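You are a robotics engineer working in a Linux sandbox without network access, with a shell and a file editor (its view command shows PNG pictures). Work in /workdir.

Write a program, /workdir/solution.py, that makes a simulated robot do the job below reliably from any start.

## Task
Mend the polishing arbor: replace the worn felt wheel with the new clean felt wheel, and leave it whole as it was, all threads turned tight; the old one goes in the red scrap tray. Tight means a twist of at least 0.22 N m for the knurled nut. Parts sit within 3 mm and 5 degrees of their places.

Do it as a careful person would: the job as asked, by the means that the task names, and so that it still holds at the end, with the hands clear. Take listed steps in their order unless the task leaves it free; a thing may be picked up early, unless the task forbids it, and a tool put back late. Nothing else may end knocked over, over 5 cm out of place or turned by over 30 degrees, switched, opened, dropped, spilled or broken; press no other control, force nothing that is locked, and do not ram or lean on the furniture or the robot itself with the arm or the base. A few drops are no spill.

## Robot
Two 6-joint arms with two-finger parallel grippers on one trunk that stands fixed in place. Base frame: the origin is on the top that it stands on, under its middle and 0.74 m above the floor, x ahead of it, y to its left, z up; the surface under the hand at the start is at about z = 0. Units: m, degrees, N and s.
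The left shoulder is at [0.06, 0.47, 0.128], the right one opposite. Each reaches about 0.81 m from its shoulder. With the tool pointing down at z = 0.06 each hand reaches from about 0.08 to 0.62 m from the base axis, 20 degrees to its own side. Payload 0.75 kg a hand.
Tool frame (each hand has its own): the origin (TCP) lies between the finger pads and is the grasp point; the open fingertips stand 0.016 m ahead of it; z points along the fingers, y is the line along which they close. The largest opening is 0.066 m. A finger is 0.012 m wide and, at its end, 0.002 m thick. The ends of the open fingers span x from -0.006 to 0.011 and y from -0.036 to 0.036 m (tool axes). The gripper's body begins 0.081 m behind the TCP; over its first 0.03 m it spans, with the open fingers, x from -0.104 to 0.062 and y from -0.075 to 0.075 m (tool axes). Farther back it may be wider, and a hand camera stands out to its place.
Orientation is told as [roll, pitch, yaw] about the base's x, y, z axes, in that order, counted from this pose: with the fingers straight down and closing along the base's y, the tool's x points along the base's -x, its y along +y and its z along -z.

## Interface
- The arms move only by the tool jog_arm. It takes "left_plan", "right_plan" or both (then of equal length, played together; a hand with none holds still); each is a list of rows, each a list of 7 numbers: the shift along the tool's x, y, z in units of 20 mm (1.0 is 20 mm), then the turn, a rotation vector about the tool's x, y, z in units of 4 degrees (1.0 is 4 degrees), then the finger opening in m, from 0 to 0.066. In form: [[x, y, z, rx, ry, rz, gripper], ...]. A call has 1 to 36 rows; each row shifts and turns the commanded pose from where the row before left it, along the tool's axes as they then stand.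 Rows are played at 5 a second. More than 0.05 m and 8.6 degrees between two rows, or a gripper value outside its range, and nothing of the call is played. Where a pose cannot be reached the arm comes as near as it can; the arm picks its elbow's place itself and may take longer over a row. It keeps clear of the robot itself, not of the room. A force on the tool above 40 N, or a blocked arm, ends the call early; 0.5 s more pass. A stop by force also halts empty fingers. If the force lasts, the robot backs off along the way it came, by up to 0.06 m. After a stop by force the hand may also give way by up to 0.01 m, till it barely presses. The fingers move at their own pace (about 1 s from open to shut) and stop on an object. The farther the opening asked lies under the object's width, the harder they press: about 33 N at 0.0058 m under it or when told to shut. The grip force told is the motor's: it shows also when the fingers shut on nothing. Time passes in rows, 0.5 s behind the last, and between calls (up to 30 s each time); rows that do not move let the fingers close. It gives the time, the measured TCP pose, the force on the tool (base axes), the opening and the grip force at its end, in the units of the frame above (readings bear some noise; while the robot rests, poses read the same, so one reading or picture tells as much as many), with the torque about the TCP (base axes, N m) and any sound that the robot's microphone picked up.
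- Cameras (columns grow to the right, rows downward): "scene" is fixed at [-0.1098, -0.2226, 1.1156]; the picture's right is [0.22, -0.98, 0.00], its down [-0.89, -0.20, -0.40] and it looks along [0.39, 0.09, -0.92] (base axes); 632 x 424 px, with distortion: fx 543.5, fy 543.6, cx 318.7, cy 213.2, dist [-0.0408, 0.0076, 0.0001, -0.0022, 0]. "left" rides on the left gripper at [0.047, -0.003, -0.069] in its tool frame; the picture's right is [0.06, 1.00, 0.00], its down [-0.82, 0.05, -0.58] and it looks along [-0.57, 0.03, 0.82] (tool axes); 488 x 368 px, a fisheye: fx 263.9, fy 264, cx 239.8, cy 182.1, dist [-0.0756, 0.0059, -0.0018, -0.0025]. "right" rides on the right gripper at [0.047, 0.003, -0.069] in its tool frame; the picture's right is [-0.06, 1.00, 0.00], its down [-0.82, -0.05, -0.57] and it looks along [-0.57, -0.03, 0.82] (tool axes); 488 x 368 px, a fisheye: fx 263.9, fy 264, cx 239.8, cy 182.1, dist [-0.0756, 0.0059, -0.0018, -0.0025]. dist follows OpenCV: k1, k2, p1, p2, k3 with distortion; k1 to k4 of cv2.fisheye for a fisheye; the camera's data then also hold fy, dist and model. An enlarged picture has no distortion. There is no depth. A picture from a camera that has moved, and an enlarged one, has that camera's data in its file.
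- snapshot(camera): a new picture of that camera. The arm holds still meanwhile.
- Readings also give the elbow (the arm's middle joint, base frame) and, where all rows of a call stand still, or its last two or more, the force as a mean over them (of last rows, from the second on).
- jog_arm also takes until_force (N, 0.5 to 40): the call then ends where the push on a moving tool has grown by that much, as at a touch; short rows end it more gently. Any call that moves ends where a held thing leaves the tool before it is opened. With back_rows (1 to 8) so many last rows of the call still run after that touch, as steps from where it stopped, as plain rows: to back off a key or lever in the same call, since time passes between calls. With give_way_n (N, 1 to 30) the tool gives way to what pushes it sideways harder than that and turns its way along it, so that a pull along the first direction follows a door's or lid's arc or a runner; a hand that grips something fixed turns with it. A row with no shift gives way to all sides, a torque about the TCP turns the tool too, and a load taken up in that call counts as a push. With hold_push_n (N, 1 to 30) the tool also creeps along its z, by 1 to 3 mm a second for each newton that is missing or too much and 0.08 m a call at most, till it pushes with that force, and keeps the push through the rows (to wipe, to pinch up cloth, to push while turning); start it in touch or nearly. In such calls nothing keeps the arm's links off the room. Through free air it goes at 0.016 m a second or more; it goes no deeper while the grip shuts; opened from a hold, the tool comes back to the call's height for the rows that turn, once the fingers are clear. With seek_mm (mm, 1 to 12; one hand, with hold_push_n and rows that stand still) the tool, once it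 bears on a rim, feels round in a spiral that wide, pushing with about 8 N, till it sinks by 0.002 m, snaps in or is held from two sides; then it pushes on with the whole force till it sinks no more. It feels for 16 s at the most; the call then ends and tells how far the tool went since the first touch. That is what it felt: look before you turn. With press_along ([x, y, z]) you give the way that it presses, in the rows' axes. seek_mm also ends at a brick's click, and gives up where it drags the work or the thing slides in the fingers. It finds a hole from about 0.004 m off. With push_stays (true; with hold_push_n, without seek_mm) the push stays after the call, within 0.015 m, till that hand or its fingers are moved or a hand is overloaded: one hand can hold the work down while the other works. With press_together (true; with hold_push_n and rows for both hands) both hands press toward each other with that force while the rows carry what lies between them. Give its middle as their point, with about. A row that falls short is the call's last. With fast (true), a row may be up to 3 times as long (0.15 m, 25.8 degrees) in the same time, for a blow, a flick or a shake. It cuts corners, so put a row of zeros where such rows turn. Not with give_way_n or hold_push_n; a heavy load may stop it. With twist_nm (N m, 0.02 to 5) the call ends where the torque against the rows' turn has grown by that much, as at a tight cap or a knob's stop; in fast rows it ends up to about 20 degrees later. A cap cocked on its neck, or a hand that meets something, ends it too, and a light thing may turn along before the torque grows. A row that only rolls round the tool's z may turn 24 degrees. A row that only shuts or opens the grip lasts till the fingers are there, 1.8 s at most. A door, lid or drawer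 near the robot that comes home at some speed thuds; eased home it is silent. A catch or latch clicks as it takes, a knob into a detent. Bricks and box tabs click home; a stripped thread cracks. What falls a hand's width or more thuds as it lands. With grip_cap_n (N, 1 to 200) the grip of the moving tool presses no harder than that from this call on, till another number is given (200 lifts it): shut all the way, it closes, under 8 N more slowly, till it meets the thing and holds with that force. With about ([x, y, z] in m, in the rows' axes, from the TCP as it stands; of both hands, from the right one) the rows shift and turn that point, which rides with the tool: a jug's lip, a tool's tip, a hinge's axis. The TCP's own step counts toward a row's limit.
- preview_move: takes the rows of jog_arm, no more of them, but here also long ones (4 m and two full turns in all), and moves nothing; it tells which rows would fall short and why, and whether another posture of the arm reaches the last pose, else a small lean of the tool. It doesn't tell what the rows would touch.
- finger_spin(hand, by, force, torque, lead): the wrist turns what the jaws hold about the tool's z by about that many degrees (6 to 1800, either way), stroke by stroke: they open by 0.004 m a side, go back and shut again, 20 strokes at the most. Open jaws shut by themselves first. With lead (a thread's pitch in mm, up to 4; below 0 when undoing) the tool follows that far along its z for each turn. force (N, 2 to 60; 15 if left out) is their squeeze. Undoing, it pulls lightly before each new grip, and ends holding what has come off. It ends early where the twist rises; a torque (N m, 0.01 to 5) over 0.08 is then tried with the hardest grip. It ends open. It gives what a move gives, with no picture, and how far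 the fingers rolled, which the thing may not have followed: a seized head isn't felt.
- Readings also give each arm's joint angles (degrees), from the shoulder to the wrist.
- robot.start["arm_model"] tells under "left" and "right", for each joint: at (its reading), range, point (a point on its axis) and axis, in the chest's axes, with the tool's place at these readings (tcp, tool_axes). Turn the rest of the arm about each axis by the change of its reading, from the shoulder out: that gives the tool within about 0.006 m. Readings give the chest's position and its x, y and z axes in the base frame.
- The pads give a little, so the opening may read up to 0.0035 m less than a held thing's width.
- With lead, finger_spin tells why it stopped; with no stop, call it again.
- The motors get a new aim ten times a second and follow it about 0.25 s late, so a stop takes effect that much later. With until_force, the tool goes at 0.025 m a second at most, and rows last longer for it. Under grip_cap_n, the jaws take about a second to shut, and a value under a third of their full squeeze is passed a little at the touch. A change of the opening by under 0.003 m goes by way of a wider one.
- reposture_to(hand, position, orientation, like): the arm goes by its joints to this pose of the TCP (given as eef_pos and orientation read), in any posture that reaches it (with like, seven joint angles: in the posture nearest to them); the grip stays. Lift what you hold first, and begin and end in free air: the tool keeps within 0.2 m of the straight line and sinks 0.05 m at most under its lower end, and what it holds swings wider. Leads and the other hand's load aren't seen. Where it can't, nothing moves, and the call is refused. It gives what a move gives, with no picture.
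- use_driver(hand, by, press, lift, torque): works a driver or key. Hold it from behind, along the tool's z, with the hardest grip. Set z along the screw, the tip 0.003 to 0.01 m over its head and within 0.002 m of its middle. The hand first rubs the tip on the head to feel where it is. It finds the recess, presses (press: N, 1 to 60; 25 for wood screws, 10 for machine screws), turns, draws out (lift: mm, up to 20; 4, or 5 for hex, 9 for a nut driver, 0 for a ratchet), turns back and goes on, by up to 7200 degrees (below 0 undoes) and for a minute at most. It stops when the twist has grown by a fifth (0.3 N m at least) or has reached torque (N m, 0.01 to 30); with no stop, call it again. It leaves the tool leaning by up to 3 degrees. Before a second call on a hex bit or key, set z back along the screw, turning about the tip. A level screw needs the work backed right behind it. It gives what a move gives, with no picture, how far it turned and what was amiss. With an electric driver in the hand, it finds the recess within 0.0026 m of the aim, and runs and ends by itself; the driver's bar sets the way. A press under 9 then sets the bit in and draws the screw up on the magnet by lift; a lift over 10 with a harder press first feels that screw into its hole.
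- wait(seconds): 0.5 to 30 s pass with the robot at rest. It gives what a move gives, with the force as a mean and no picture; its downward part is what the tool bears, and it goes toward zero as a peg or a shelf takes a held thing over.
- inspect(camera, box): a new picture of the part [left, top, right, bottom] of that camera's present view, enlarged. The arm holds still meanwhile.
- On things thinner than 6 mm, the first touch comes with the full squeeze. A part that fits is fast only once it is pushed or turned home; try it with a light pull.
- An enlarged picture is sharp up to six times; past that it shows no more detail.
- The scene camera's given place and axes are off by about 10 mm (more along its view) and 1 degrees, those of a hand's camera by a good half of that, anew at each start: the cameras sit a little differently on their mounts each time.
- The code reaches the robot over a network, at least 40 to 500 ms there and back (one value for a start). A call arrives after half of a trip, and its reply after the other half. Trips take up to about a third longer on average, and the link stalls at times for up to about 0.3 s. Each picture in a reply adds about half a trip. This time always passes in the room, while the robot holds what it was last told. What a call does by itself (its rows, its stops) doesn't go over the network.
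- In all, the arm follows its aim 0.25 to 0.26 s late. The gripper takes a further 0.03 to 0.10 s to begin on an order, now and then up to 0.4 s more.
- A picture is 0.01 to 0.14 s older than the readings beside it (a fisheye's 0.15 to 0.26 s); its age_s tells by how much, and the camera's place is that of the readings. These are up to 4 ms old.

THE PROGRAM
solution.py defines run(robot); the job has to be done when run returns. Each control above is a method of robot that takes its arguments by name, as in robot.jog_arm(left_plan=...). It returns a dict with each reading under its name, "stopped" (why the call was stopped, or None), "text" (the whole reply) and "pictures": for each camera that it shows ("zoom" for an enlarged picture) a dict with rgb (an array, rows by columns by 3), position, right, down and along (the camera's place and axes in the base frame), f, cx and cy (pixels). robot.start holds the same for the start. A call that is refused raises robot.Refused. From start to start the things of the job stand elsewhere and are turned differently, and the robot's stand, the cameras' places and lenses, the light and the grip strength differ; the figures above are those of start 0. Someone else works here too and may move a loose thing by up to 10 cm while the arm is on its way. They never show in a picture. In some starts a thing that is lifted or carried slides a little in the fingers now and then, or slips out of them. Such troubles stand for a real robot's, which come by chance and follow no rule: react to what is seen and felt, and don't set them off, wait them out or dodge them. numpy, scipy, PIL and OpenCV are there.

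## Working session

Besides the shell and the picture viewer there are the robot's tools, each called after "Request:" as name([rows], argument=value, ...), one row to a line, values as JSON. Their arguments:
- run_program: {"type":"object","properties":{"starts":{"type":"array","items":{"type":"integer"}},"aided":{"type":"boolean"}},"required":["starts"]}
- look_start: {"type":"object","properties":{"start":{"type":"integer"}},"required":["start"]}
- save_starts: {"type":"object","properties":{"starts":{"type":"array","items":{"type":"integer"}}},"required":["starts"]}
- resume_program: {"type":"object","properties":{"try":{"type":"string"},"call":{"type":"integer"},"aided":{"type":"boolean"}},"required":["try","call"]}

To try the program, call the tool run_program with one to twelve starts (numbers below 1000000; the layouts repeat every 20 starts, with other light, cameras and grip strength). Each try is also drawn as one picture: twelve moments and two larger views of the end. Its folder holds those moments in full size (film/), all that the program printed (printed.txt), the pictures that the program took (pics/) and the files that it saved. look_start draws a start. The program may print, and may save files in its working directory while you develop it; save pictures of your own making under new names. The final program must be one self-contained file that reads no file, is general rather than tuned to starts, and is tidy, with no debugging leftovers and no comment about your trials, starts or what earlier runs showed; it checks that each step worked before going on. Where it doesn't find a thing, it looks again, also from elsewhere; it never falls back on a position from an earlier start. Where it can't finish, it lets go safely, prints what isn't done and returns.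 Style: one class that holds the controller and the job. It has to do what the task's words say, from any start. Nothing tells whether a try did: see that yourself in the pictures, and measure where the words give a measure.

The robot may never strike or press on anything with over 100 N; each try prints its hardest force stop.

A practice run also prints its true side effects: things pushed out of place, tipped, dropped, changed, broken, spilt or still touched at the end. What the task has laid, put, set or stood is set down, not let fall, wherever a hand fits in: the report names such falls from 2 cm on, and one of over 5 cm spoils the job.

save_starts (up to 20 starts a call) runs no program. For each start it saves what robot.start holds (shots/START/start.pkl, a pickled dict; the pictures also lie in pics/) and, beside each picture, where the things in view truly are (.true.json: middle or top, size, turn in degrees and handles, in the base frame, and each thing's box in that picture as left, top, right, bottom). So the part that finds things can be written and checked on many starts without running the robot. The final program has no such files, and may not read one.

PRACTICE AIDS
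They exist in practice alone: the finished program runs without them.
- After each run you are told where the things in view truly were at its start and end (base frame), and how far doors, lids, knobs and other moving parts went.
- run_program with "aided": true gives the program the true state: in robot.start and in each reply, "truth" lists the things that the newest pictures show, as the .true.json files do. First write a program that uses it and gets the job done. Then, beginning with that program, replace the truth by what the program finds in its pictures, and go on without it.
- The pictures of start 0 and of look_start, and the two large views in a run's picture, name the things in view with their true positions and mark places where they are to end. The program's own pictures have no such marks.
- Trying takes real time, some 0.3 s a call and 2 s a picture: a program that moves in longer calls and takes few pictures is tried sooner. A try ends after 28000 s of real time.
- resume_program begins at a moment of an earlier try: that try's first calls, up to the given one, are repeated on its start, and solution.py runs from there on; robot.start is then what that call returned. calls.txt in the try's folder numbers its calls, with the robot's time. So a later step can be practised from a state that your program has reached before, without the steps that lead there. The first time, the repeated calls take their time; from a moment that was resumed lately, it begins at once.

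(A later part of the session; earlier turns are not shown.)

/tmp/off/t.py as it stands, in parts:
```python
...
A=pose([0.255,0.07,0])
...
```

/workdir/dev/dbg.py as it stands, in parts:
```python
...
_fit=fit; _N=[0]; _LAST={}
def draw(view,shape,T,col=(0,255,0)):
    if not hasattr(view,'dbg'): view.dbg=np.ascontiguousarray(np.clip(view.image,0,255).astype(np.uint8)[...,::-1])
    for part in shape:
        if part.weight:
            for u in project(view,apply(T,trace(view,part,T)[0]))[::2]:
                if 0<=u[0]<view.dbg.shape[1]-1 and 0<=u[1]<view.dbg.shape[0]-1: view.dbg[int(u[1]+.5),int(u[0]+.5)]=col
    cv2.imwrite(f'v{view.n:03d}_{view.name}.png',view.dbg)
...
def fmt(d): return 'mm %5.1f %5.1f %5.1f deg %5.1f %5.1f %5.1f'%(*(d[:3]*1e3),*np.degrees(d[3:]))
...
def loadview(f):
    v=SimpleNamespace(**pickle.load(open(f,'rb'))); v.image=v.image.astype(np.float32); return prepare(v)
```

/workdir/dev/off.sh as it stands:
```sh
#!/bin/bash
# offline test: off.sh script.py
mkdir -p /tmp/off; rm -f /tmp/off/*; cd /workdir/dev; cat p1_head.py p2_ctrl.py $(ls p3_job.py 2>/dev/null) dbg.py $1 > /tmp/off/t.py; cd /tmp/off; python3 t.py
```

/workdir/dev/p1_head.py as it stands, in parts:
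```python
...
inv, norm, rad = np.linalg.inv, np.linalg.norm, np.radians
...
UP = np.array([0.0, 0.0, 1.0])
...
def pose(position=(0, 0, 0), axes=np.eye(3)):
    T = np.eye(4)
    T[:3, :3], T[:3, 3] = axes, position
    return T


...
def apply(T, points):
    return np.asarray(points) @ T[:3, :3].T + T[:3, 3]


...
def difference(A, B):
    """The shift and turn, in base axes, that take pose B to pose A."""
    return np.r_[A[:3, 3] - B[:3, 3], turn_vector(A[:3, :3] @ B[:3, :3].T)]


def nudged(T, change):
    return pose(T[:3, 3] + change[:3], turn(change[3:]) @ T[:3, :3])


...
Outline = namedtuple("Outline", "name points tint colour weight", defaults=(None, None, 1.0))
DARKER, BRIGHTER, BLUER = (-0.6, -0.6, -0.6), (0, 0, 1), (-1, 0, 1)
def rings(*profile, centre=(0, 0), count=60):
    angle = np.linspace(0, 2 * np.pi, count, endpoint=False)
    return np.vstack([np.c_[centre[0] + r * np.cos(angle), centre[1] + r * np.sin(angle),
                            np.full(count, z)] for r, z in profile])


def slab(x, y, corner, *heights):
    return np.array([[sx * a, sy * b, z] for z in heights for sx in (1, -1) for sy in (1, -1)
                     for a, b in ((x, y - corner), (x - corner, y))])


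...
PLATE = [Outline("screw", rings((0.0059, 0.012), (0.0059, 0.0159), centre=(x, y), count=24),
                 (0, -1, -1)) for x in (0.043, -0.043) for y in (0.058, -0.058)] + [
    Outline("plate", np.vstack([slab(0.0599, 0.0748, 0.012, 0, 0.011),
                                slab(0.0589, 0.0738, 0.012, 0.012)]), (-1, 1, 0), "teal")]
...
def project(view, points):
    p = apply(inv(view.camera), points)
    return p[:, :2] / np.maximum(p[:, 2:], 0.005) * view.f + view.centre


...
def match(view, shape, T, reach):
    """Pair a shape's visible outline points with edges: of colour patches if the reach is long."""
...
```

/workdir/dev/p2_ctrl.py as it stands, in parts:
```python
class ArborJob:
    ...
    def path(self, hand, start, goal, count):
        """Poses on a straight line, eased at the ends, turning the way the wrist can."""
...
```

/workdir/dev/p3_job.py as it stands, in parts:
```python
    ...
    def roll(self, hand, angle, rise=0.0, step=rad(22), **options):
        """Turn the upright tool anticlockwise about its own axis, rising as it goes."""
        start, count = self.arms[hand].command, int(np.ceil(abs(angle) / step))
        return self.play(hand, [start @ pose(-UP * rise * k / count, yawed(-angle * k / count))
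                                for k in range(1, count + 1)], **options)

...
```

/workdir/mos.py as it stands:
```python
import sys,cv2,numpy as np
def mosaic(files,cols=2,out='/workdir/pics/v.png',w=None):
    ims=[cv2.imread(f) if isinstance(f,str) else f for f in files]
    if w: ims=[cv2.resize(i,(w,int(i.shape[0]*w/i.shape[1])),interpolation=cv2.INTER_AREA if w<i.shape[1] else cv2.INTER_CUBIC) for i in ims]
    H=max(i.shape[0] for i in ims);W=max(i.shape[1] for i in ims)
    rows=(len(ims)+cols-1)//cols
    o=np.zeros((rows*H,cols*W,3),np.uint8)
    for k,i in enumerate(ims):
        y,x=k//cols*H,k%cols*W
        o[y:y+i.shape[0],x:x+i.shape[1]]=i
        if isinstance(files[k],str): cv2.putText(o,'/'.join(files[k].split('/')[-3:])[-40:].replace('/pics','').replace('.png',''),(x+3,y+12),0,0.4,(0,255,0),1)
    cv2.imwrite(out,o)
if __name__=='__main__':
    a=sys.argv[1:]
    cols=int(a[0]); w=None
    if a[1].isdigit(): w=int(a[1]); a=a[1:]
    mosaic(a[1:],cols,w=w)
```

View /workdir/pics/v.png

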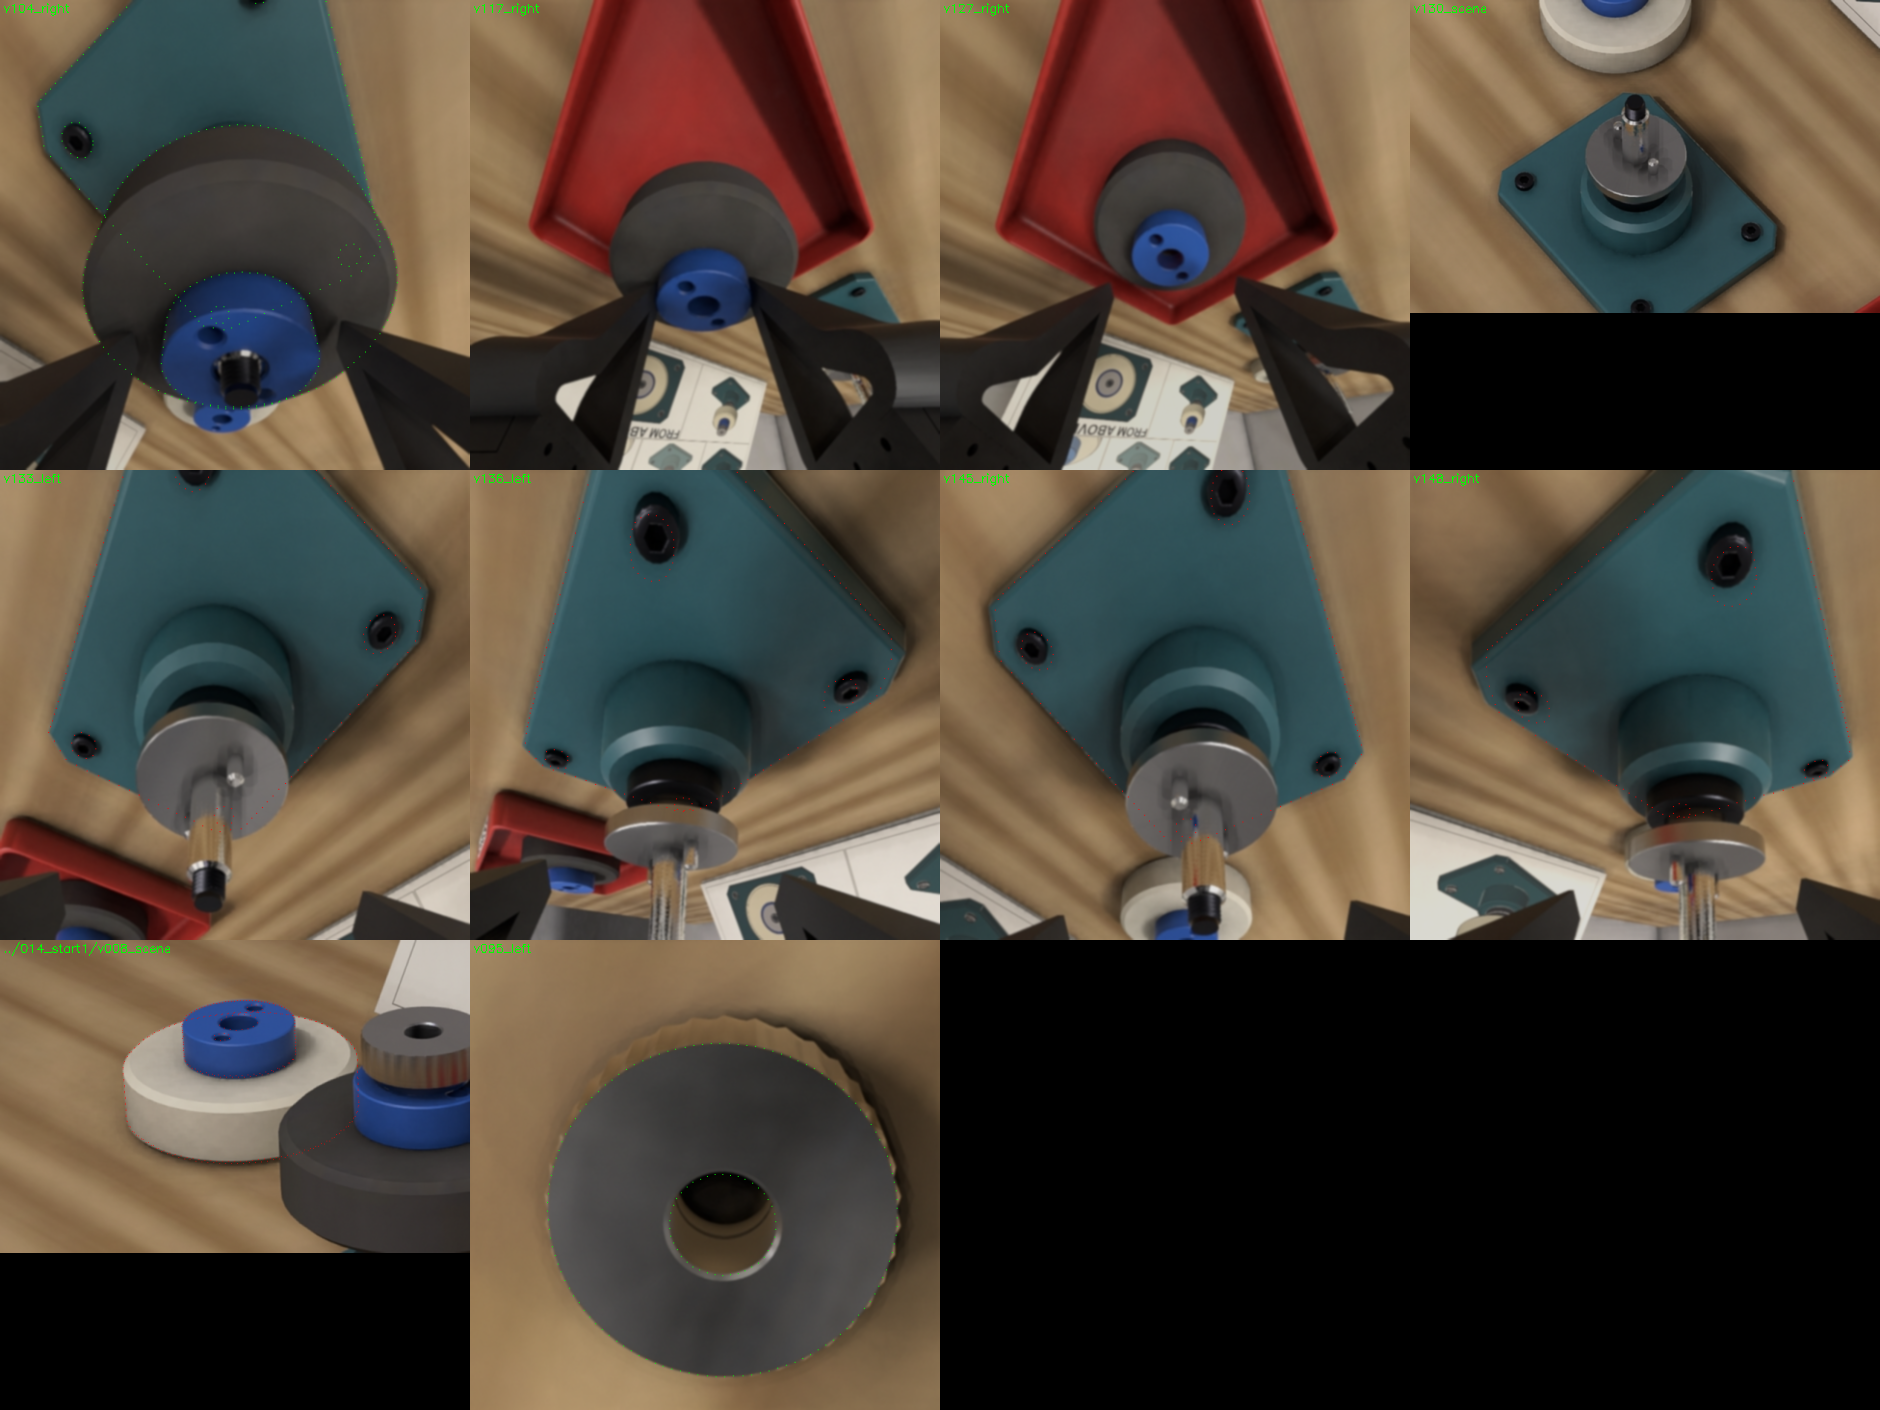

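```bash
cd /workdir/dev; cat > t2.py <<'E'
from scipy.optimize import least_squares
P0=dict(fr=26.5,fz=65,hr=28,hz=42,sr=8,sz=114,tr=6,tz=127.5,tc=.7,pr=3,pz=85,po=16.5,cr=5.9,cz=15.9,cc=1.0,px=59.9,py=74.8)
def model(p):
    p={k:v/1000 for k,v in p.items()}
    return [Outline("stud",rings((p['tr'],0.116),(p['tr'],p['tz']-p['tc']),(p['tr']-p['tc'],p['tz']),count=40),DARKER,"dark"),
            Outline("shaft",rings((p['sr'],0.073),(p['sr'],p['sz']),count=40),None,"grey",0.0),
            Outline("flange top",rings((p['fr']-.0005,0.073)),None,None,0.0),
            Outline("flange",rings((p['fr'],p['fz']),(p['fr'],0.0725)),None,"grey"),
            ]+[Outline("screw", rings((p['cr'], 0.012), (p['cr'], p['cz']-p['cc']),(p['cr']-p['cc'],p['cz']), centre=(x, y), count=24),(0, -1, -1)) for x in (0.043, -0.043) for y in (0.058, -0.058)] + [
    Outline("plate", np.vstack([slab(p['px'], p['py'], 0.012, 0, 0.011),slab(p['px']-.001, p['py']-.001, 0.012, 0.012)]), (-1, 1, 0), "teal")]
st=pickle.load(open('/workdir/runs/014_start3/state_end.pkl','rb')); A=st['places']['arbor']
V=[loadview(f'/workdir/runs/014_start3/v{n}.pkl') for n in (130,133,134,140,145,146,152)]
Ts=[]
for v in V:
    r=_fit(v,PLATE,A,30); r=_fit(v,model(P0),r.pose,12); Ts.append(r.pose); print(v.n,r.score,r.hits,fmt(difference(r.pose,A)))
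    m=model(P0)+[Outline('pin',rings((.003,.073),(.003,.085),centre=(0,y),count=24)) for y in (.0165,-.0165)]+[Outline('h',rings((.028,.012),(.028,.042)))]
    draw(v,[x._replace(weight=1) for x in m],r.pose)
E
./off.sh t2.py; cd /tmp/off; python3 - <<'E'
import cv2,sys
sys.path.insert(0,'/workdir')
from mos import mosaic
mosaic(['v130_scene.png','v134_left.png','v140_left.png','v146_right.png','v152_right.png'],3,w=640)
print([cv2.imread(f).shape for f in ('v130_scene.png','v134_left.png')])
E
```

```text
130 0.5754189944134078 {'stud': 3, 'shaft': 0, 'flange top': 0, 'flange': 26, 'screw': 22, 'plate': 155} mm   4.4   7.8 -12.1 deg  -2.1  -1.3  -0.8
133 0.45507246376811594 {'stud': 20, 'shaft': 0, 'flange top': 0, 'flange': 14, 'screw': 23, 'plate': 100} mm  -1.7  -3.6  -4.5 deg  -0.0   1.2  -0.6
134 0.49032258064516127 {'stud': 27, 'shaft': 0, 'flange top': 0, 'flange': 17, 'screw': 21, 'plate': 87} mm   1.2   0.3   1.6 deg  -0.2   0.8  -0.2
140 0.3342857142857143 {'stud': 3, 'shaft': 0, 'flange top': 0, 'flange': 39, 'screw': 6, 'plate': 69} mm   2.9  -3.2   2.7 deg   2.4   2.7   1.1
145 0.4146341463414634 {'stud': 16, 'shaft': 0, 'flange top': 0, 'flange': 13, 'screw': 28, 'plate': 96} mm  -2.5   3.8  -1.5 deg  -0.3   1.2   0.3
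146 0.3685897435897436 {'stud': 8, 'shaft': 0, 'flange top': 0, 'flange': 18, 'screw': 21, 'plate': 68} mm  -0.0   0.4   0.5 deg   0.2   1.0   0.4
152 0.30294906166219837 {'stud': 10, 'shaft': 0, 'flange top': 0, 'flange': 41, 'screw': 5, 'plate': 57} mm  -9.3   1.2   3.8 deg  -2.5   4.4   0.6
[(421, 632, 3), (488, 488, 3)]
```

View /workdir/pics/v.png

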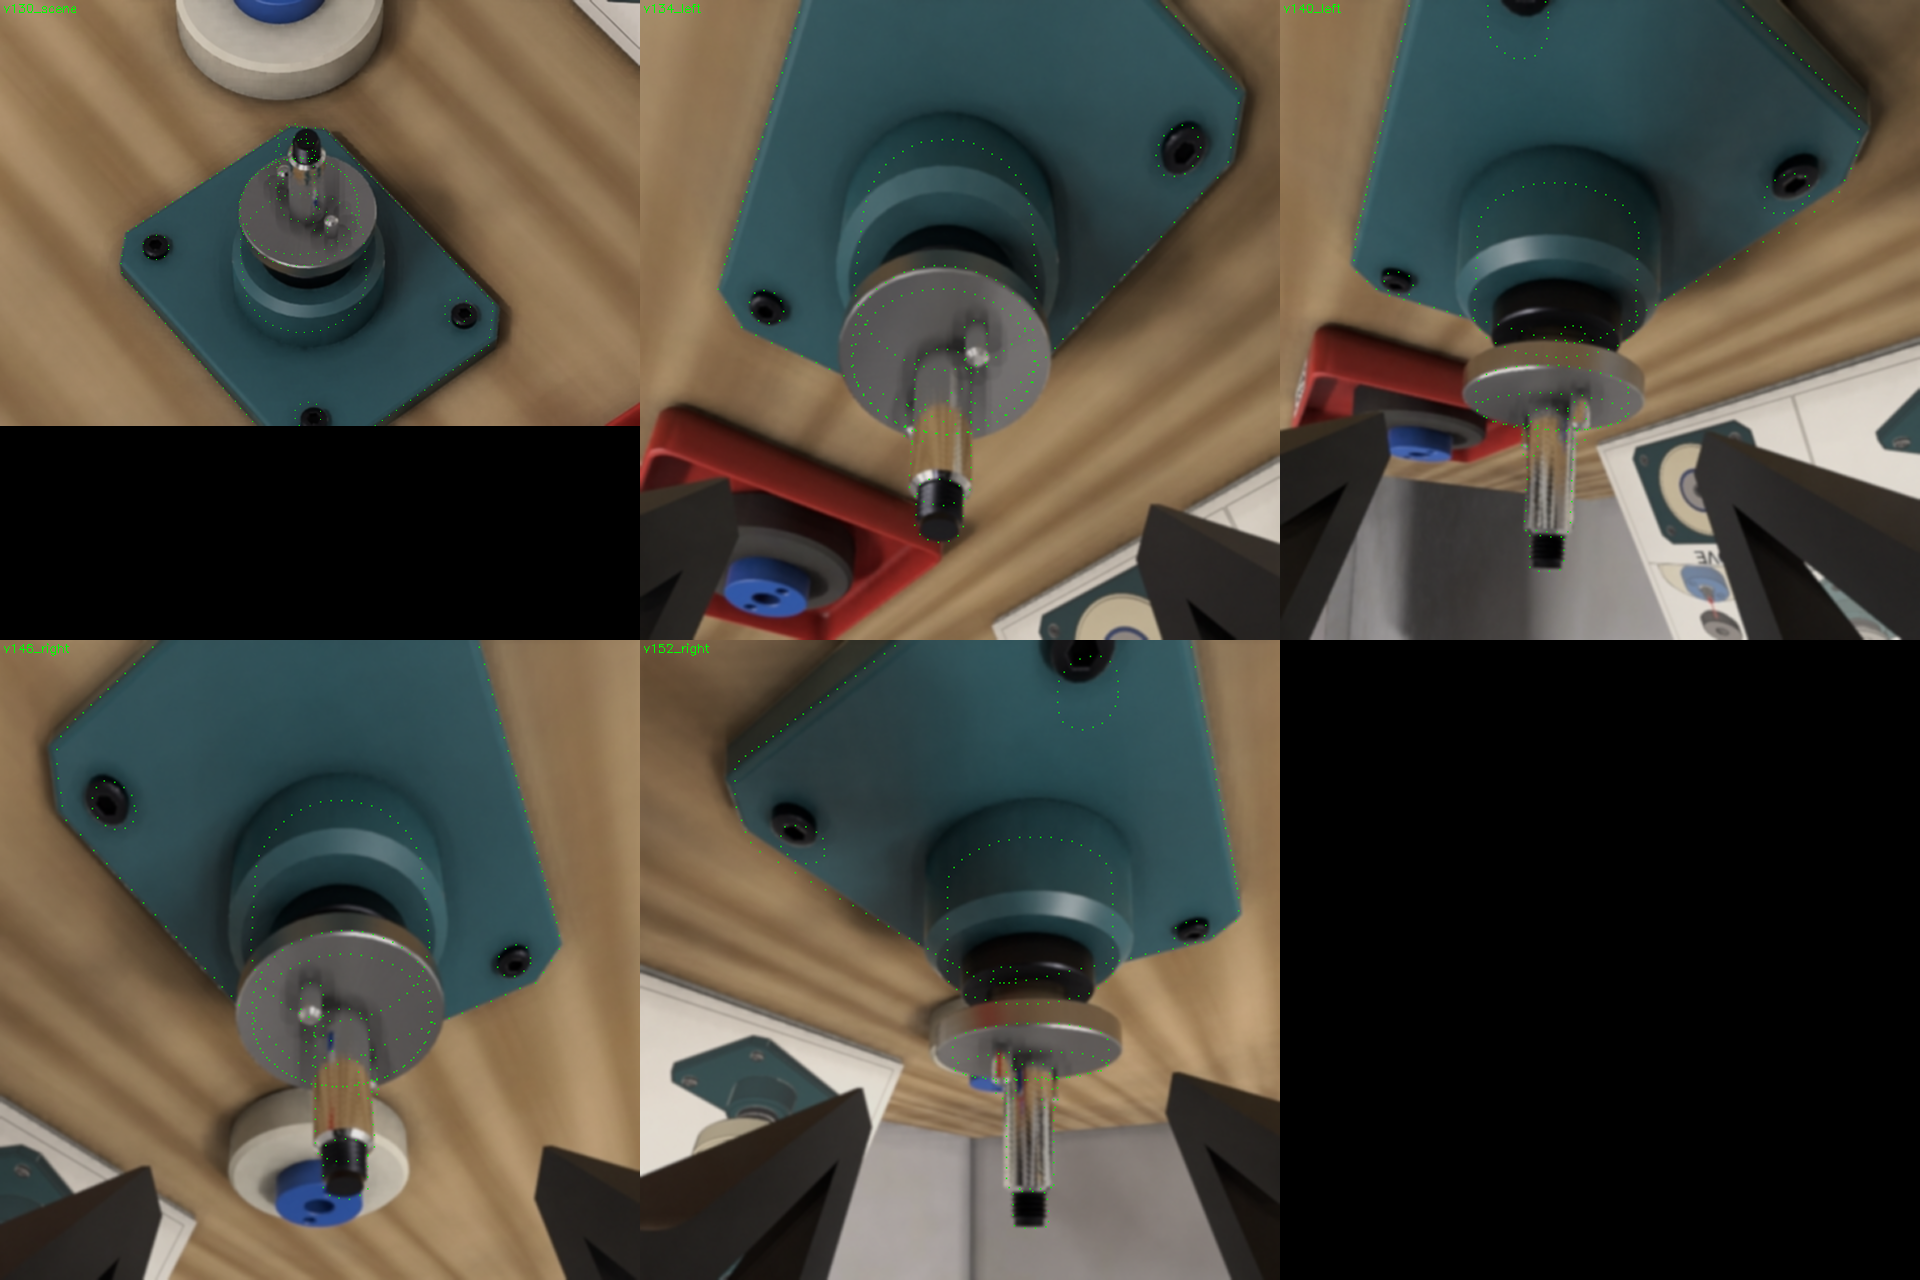

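```bash
cd /workdir/dev; cat > t2.py <<'E'
from scipy.optimize import least_squares
P0=dict(fr=30,tr=6,tz=127.5,cr=5.8,cz=16,cc=2.0,ch=13.5,px=59.9,py=74.8,sr=8,sz=114)
def model(p):
    p={k:v/1000 for k,v in p.items()}
    return [Outline("stud",rings((p['tr'],0.116),(p['tr'],p['tz']-.0007),(p['tr']-.0007,p['tz']),count=40),DARKER,"dark"),
            Outline("shaft",rings((p['sr'],0.073),(p['sr'],p['sz']),count=40),None,"grey",0.0),
            Outline("flange",rings((p['fr'],0.073)),None,"grey"),
            Outline("housing",rings((0.035,0.012),(0.035,0.042),(0.031,0.073)),None,"teal",0.0),
            ]+[Outline(f"screw{i}", rings((p['cr'], 0.012), (p['cr'], p['ch']),(p['cr']-p['cc'],p['cz']), centre=(x, y), count=24),(0, -1, -1)) for i,(x,y) in enumerate([(x,y) for x in (0.043, -0.043) for y in (0.058, -0.058)])] + [
    Outline("plate", np.vstack([slab(p['px'], p['py'], 0.012, 0, 0.011),slab(p['px']-.001, p['py']-.001, 0.012, 0.012)]), (-1, 1, 0), "teal")]
st=pickle.load(open('/workdir/runs/014_start3/state_end.pkl','rb')); A=st['places']['arbor']
V=[loadview(f'/workdir/runs/014_start3/v{n}.pkl') for n in (130,133,134,136,140,145,146,148,152)]
Ts=[]
for v in V:
    m=model(P0); m2=[x._replace(colour=x.colour if x.name in('plate','housing') else None) for x in m]
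    r=_fit(v,m2,A,30); r=_fit(v,m,r.pose,6); Ts.append(r.pose); print(v.n,'%.2f'%r.score,fmt(difference(r.pose,A)))
keys=list(P0); x=np.r_[[P0[k] for k in keys],np.zeros(6*len(V))]
def dist(hull,e):
    a=hull;b=np.roll(hull,-1,0);d=b-a;n=d[:,::-1]*[1,-1]/(norm(d,axis=1)[:,None]+1e-12)
    return ((e[:,None]-a[None])*n[None]).sum(2).max(1)
for it,reach in enumerate((5,4,3,2.5)):
    m=model(dict(zip(keys,x))); data=[]
    for i,v in enumerate(V):
        T=nudged(Ts[i],x[len(keys)+6*i:][:6]/1000)
        pts,nr,e,w,names=match(v,m,T,reach)
        data.append({n:e[(names==n)&(w>0)] for n in set(names)})
    def res(x):
        m=model(dict(zip(keys,x)));o=[]
        for i,v in enumerate(V):
            T=nudged(Ts[i],x[len(keys)+6*i:][:6]/1000)
            for part in m:
                e=data[i].get(part.name)
                if e is None or not len(e): continue
                u=project(v,apply(T,part.points)); h=u[cv2.convexHull(u.astype(np.float32),returnPoints=False)[:,0]]
                o.append(dist(h,e))
        return np.r_[np.concatenate(o),(x[:len(keys)]-[P0[k] for k in keys])*.5]
    s=least_squares(res,x,loss='cauchy',f_scale=.7,max_nfev=12,diff_step=None,x_scale=1.0); x=s.x
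    print({k:round(float(a),2) for k,a in zip(keys,x)},np.mean(abs(s.fun)<1))
m=model(dict(zip(keys,x)))
for i,v in enumerate(V):
    T=nudged(Ts[i],x[len(keys)+6*i:][:6]/1000); r=_fit(v,m,T,5); print(v.n,'%.2f'%r.score,r.hits,fmt(difference(r.pose@pose(UP*.12),A@pose(UP*.12))))
    draw(v,[x._replace(weight=1) for x in m]+[Outline('pin',rings((.003,.073),(.003,.083),centre=(0,y),count=24)) for y in (.0165,-.0165)],r.pose)
E
./off.sh t2.py; cd /tmp/off; python3 - <<'E'
import cv2,sys
sys.path.insert(0,'/workdir')
from mos import mosaic
mosaic(['v134_left.png','v140_left.png','v146_right.png','v152_right.png'],2,w=800)
E
```

```text
130 0.62 mm  12.8  17.4 -31.2 deg   0.0  -0.1  -0.0
133 0.57 mm  -1.8  -3.6  -3.7 deg  -1.3   0.7  -0.6
134 0.68 mm   1.0   1.8   2.8 deg  -0.5   0.4   0.1
136 0.51 mm   4.4  -5.1  -1.5 deg  -0.1  -0.3   0.1
140 0.49 mm   3.6  -5.8  -0.3 deg  -0.4   0.5   0.7
145 0.48 mm  -2.4   3.9   0.4 deg   1.9   0.4   0.4
146 0.51 mm  -0.2  -1.4   1.7 deg   1.1   0.3   0.2
148 0.52 mm  -8.2   4.3  -0.5 deg   0.3   1.1   1.7
152 0.46 mm  -8.8   4.6   0.7 deg   0.6   2.0   1.0
{'fr': 30.06, 'tr': 5.72, 'tz': 127.98, 'cr': 4.91, 'cz': 14.26, 'cc': -1.09, 'ch': 10.79, 'px': 59.86, 'py': 73.72, 'sr': 8.0, 'sz': 114.0} 0.8012875536480687
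{'fr': 30.05, 'tr': 5.68, 'tz': 127.98, 'cr': 4.85, 'cz': 14.38, 'cc': -1.23, 'ch': 10.68, 'px': 59.83, 'py': 73.42, 'sr': 8.0, 'sz': 114.0} 0.8169738534076296
{'fr': 30.05, 'tr': 5.68, 'tz': 128.01, 'cr': 4.54, 'cz': 14.15, 'cc': -1.63, 'ch': 10.37, 'px': 59.87, 'py': 73.26, 'sr': 8.0, 'sz': 114.0} 0.8752908329455561
{'fr': 30.08, 'tr': 5.69, 'tz': 128.01, 'cr': 4.5, 'cz': 14.23, 'cc': -1.66, 'ch': 10.35, 'px': 59.89, 'py': 73.17, 'sr': 8.0, 'sz': 114.0} 0.9173803526448363
130 0.64 {'stud': 11, 'shaft': 0, 'flange': 74, 'housing': 0, 'screw0': 10, 'screw1': 8, 'screw2': 4, 'screw3': 0, 'plate': 127} mm   1.2   1.1  -3.4 deg   0.8   0.0   0.3
133 0.67 {'stud': 23, 'shaft': 0, 'flange': 86, 'housing': 0, 'screw0': 9, 'screw1': 4, 'screw2': 0, 'screw3': 13, 'plate': 95} mm  -0.2  -1.5  -3.6 deg  -0.2   0.8  -0.4
134 0.72 {'stud': 23, 'shaft': 0, 'flange': 92, 'housing': 0, 'screw0': 8, 'screw1': 0, 'screw2': 0, 'screw3': 16, 'plate': 85} mm   1.9   2.7   2.6 deg  -0.4   0.5   0.1
136 0.58 {'stud': 0, 'shaft': 0, 'flange': 43, 'housing': 0, 'screw0': 10, 'screw1': 4, 'screw2': 0, 'screw3': 3, 'plate': 125} mm   4.6  -2.1  -0.8 deg  -0.6   0.2  -0.1
140 0.56 {'stud': 4, 'shaft': 0, 'flange': 43, 'housing': 0, 'screw0': 9, 'screw1': 0, 'screw2': 0, 'screw3': 3, 'plate': 100} mm   5.2  -2.0   0.4 deg  -1.1   0.9   0.6
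145 0.69 {'stud': 19, 'shaft': 0, 'flange': 74, 'housing': 0, 'screw0': 14, 'screw1': 11, 'screw2': 10, 'screw3': 0, 'plate': 123} mm  -1.7   0.5   0.5 deg   0.7   0.4   0.3
146 0.69 {'stud': 16, 'shaft': 0, 'flange': 80, 'housing': 0, 'screw0': 0, 'screw1': 11, 'screw2': 9, 'screw3': 0, 'plate': 101} mm   0.4  -3.9   1.9 deg   1.3   0.3   0.1
148 0.55 {'stud': 0, 'shaft': 0, 'flange': 36, 'housing': 0, 'screw0': 7, 'screw1': 9, 'screw2': 4, 'screw3': 0, 'plate': 122} mm  -4.9   1.0   0.1 deg   0.8   1.6   1.9
152 0.56 {'stud': 8, 'shaft': 0, 'flange': 39, 'housing': 0, 'screw0': 2, 'screw1': 8, 'screw2': 6, 'screw3': 0, 'plate': 105} mm  -3.5   0.5   1.0 deg   1.3   2.6   1.1
```

View /workdir/pics/v.png

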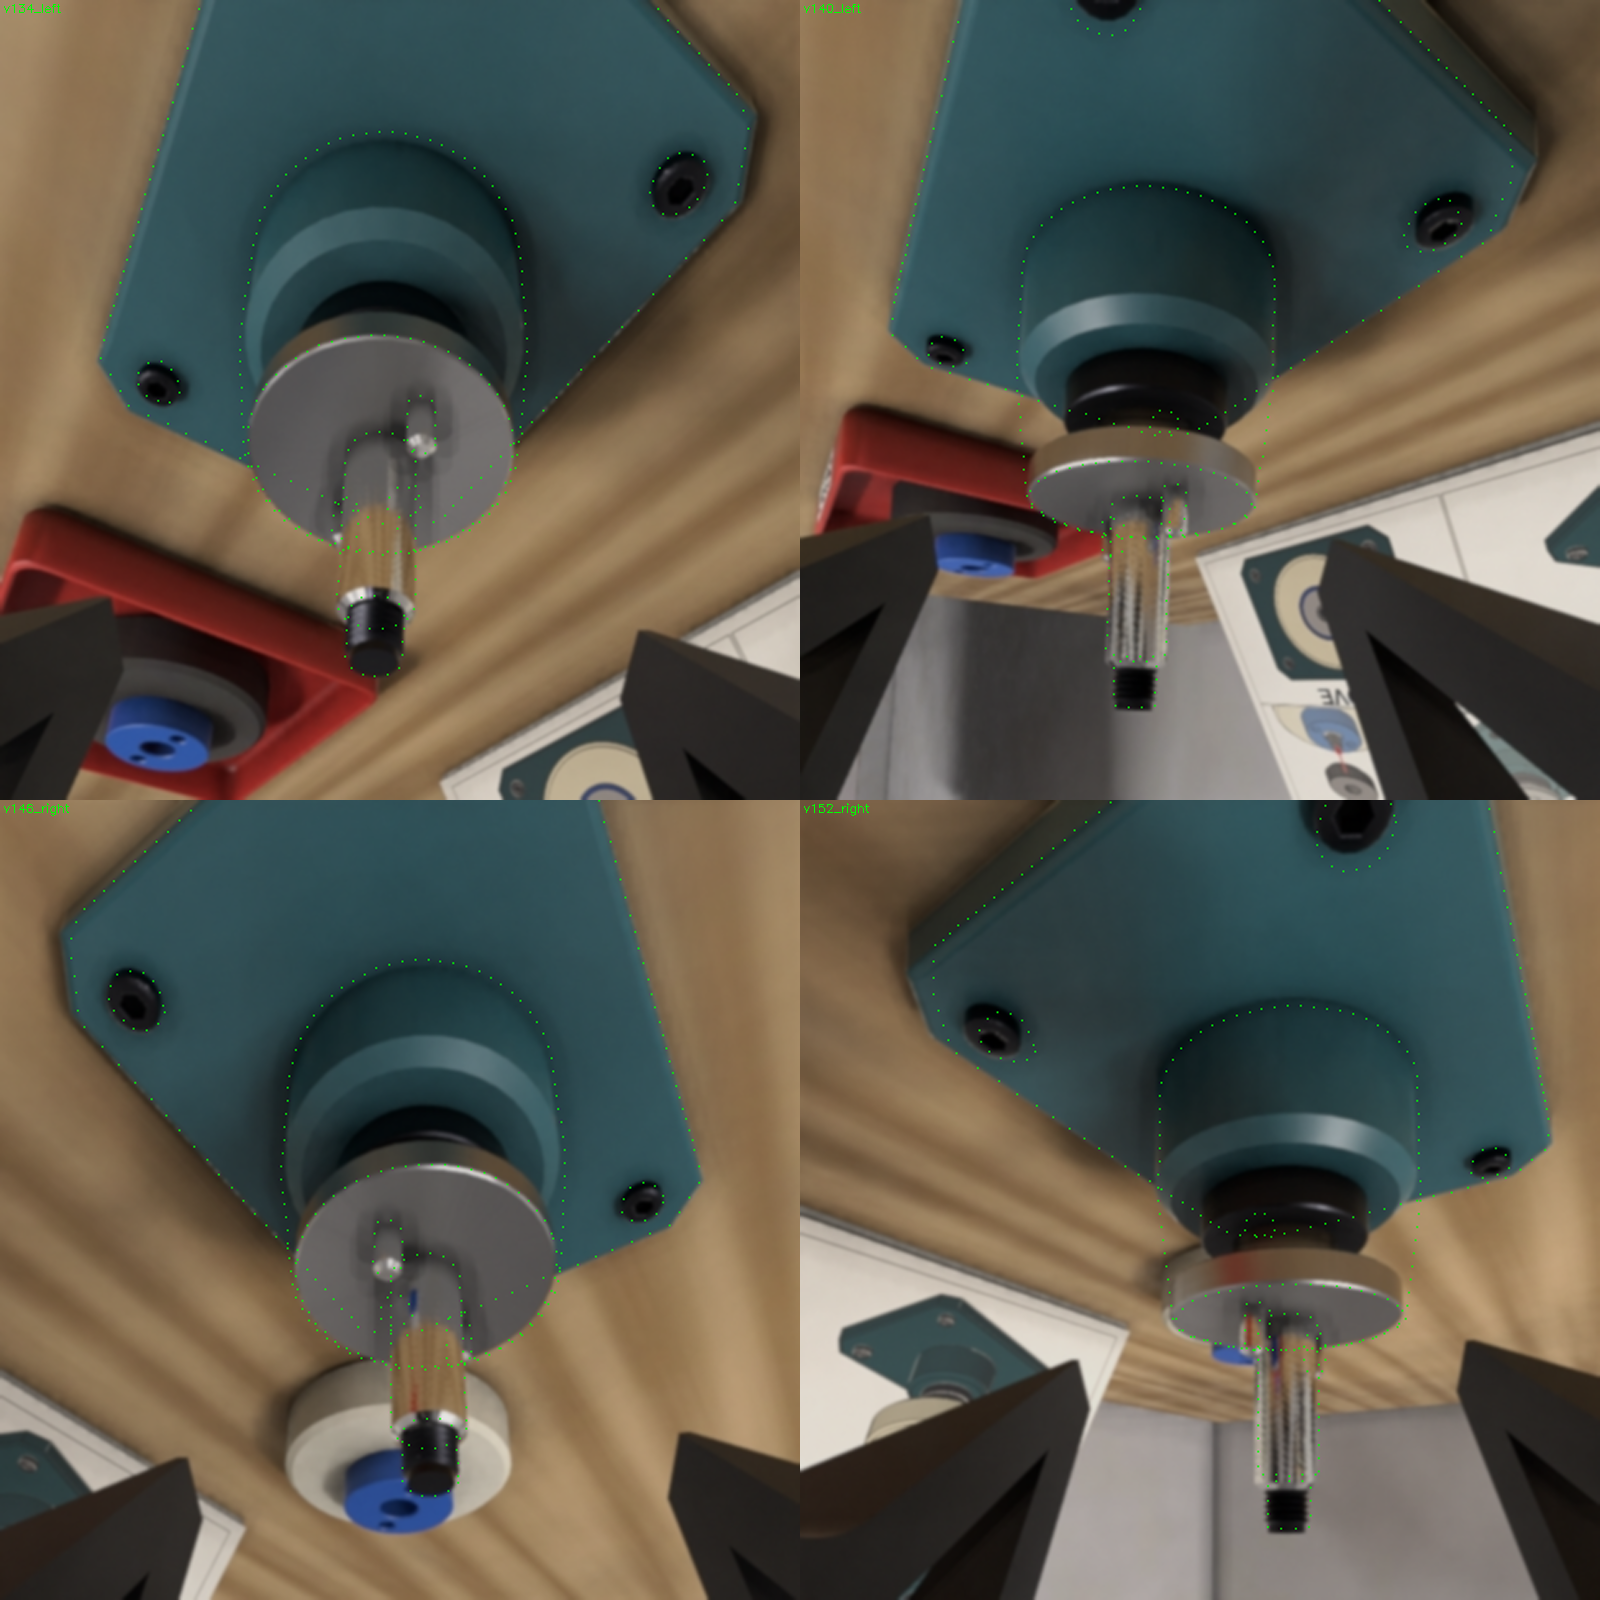

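```bash
cd /workdir/dev; python3 - <<'E'
s=open('t2.py').read()
s=s.replace("P0=dict(fr=30,tr=6,tz=127.5,cr=5.8,cz=16,cc=2.0,ch=13.5,px=59.9,py=74.8,sr=8,sz=114)","P0=dict(fr=30,tr=5.8,tz=128,cr=5.7,cz=16,cc=2.0,ch=13.5)")
s=s.replace("p={k:v/1000 for k,v in p.items()}","p={k:v/1000 for k,v in (p|dict(px=59.9,py=74.8,sr=8,sz=114)).items()}")
s=s.replace("(130,133,134,136,140,145,146,148,152)","(130,133,134,145,146)")
s=s.replace("r=_fit(v,m2,A,30); r=_fit(v,m,r.pose,6)","r=_fit(v,m2,A,30,(.01,.01,.1)); r=_fit(v,m,r.pose,12,(.01,.02,.1))")
open('t2.py','w').write(s)
E
./off.sh t2.py; cd /tmp/off; python3 - <<'E'
import cv2,sys
sys.path.insert(0,'/workdir')
from mos import mosaic
mosaic(['v134_left.png','v146_right.png'],2,w=900)
E
```

```text
130 0.78 mm   1.1   1.4  -3.0 deg   0.0   0.0   0.0
133 0.54 mm  -1.8  -3.6  -3.7 deg  -1.2   0.7  -0.6
134 0.71 mm   1.0   1.7   2.7 deg  -0.5   0.4   0.1
145 0.52 mm  -2.4   3.9   0.3 deg   1.8   0.3   0.4
146 0.70 mm  -0.2  -1.8   1.8 deg   1.0   0.3   0.1
{'fr': 30.15, 'tr': 5.69, 'tz': 128.11, 'cr': 5.61, 'cz': 16.7, 'cc': 0.55, 'ch': 14.68} 0.8563648740639891
{'fr': 30.14, 'tr': 5.72, 'tz': 128.01, 'cr': 5.6, 'cz': 16.2, 'cc': 0.02, 'ch': 12.7} 0.908315565031983
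{'fr': 30.13, 'tr': 5.71, 'tz': 127.98, 'cr': 5.59, 'cz': 16.01, 'cc': -0.15, 'ch': 13.5} 0.9463886820551005
{'fr': 30.12, 'tr': 5.71, 'tz': 127.98, 'cr': 5.6, 'cz': 16.03, 'cc': -0.14, 'ch': 13.5} 0.955503512880562
130 0.80 {'stud': 20, 'shaft': 0, 'flange': 80, 'housing': 0, 'screw0': 10, 'screw1': 13, 'screw2': 14, 'screw3': 0, 'plate': 155} mm   1.0   1.2  -2.7 deg  -0.0   0.0   0.0
133 0.74 {'stud': 21, 'shaft': 0, 'flange': 86, 'housing': 0, 'screw0': 14, 'screw1': 10, 'screw2': 0, 'screw3': 22, 'plate': 101} mm  -0.2  -1.5  -3.6 deg  -0.3   0.8  -0.4
134 0.77 {'stud': 22, 'shaft': 0, 'flange': 91, 'housing': 0, 'screw0': 15, 'screw1': 0, 'screw2': 0, 'screw3': 23, 'plate': 90} mm   2.0   2.7   2.6 deg  -0.5   0.5   0.1
145 0.49 {'stud': 16, 'shaft': 0, 'flange': 59, 'housing': 0, 'screw0': 3, 'screw1': 3, 'screw2': 2, 'screw3': 0, 'plate': 99} mm  -1.7   0.1   0.5 deg   1.8   0.3   0.3
146 0.77 {'stud': 21, 'shaft': 0, 'flange': 82, 'housing': 0, 'screw0': 0, 'screw1': 16, 'screw2': 27, 'screw3': 0, 'plate': 95} mm   0.5  -3.6   1.8 deg   0.9   0.3   0.1
```

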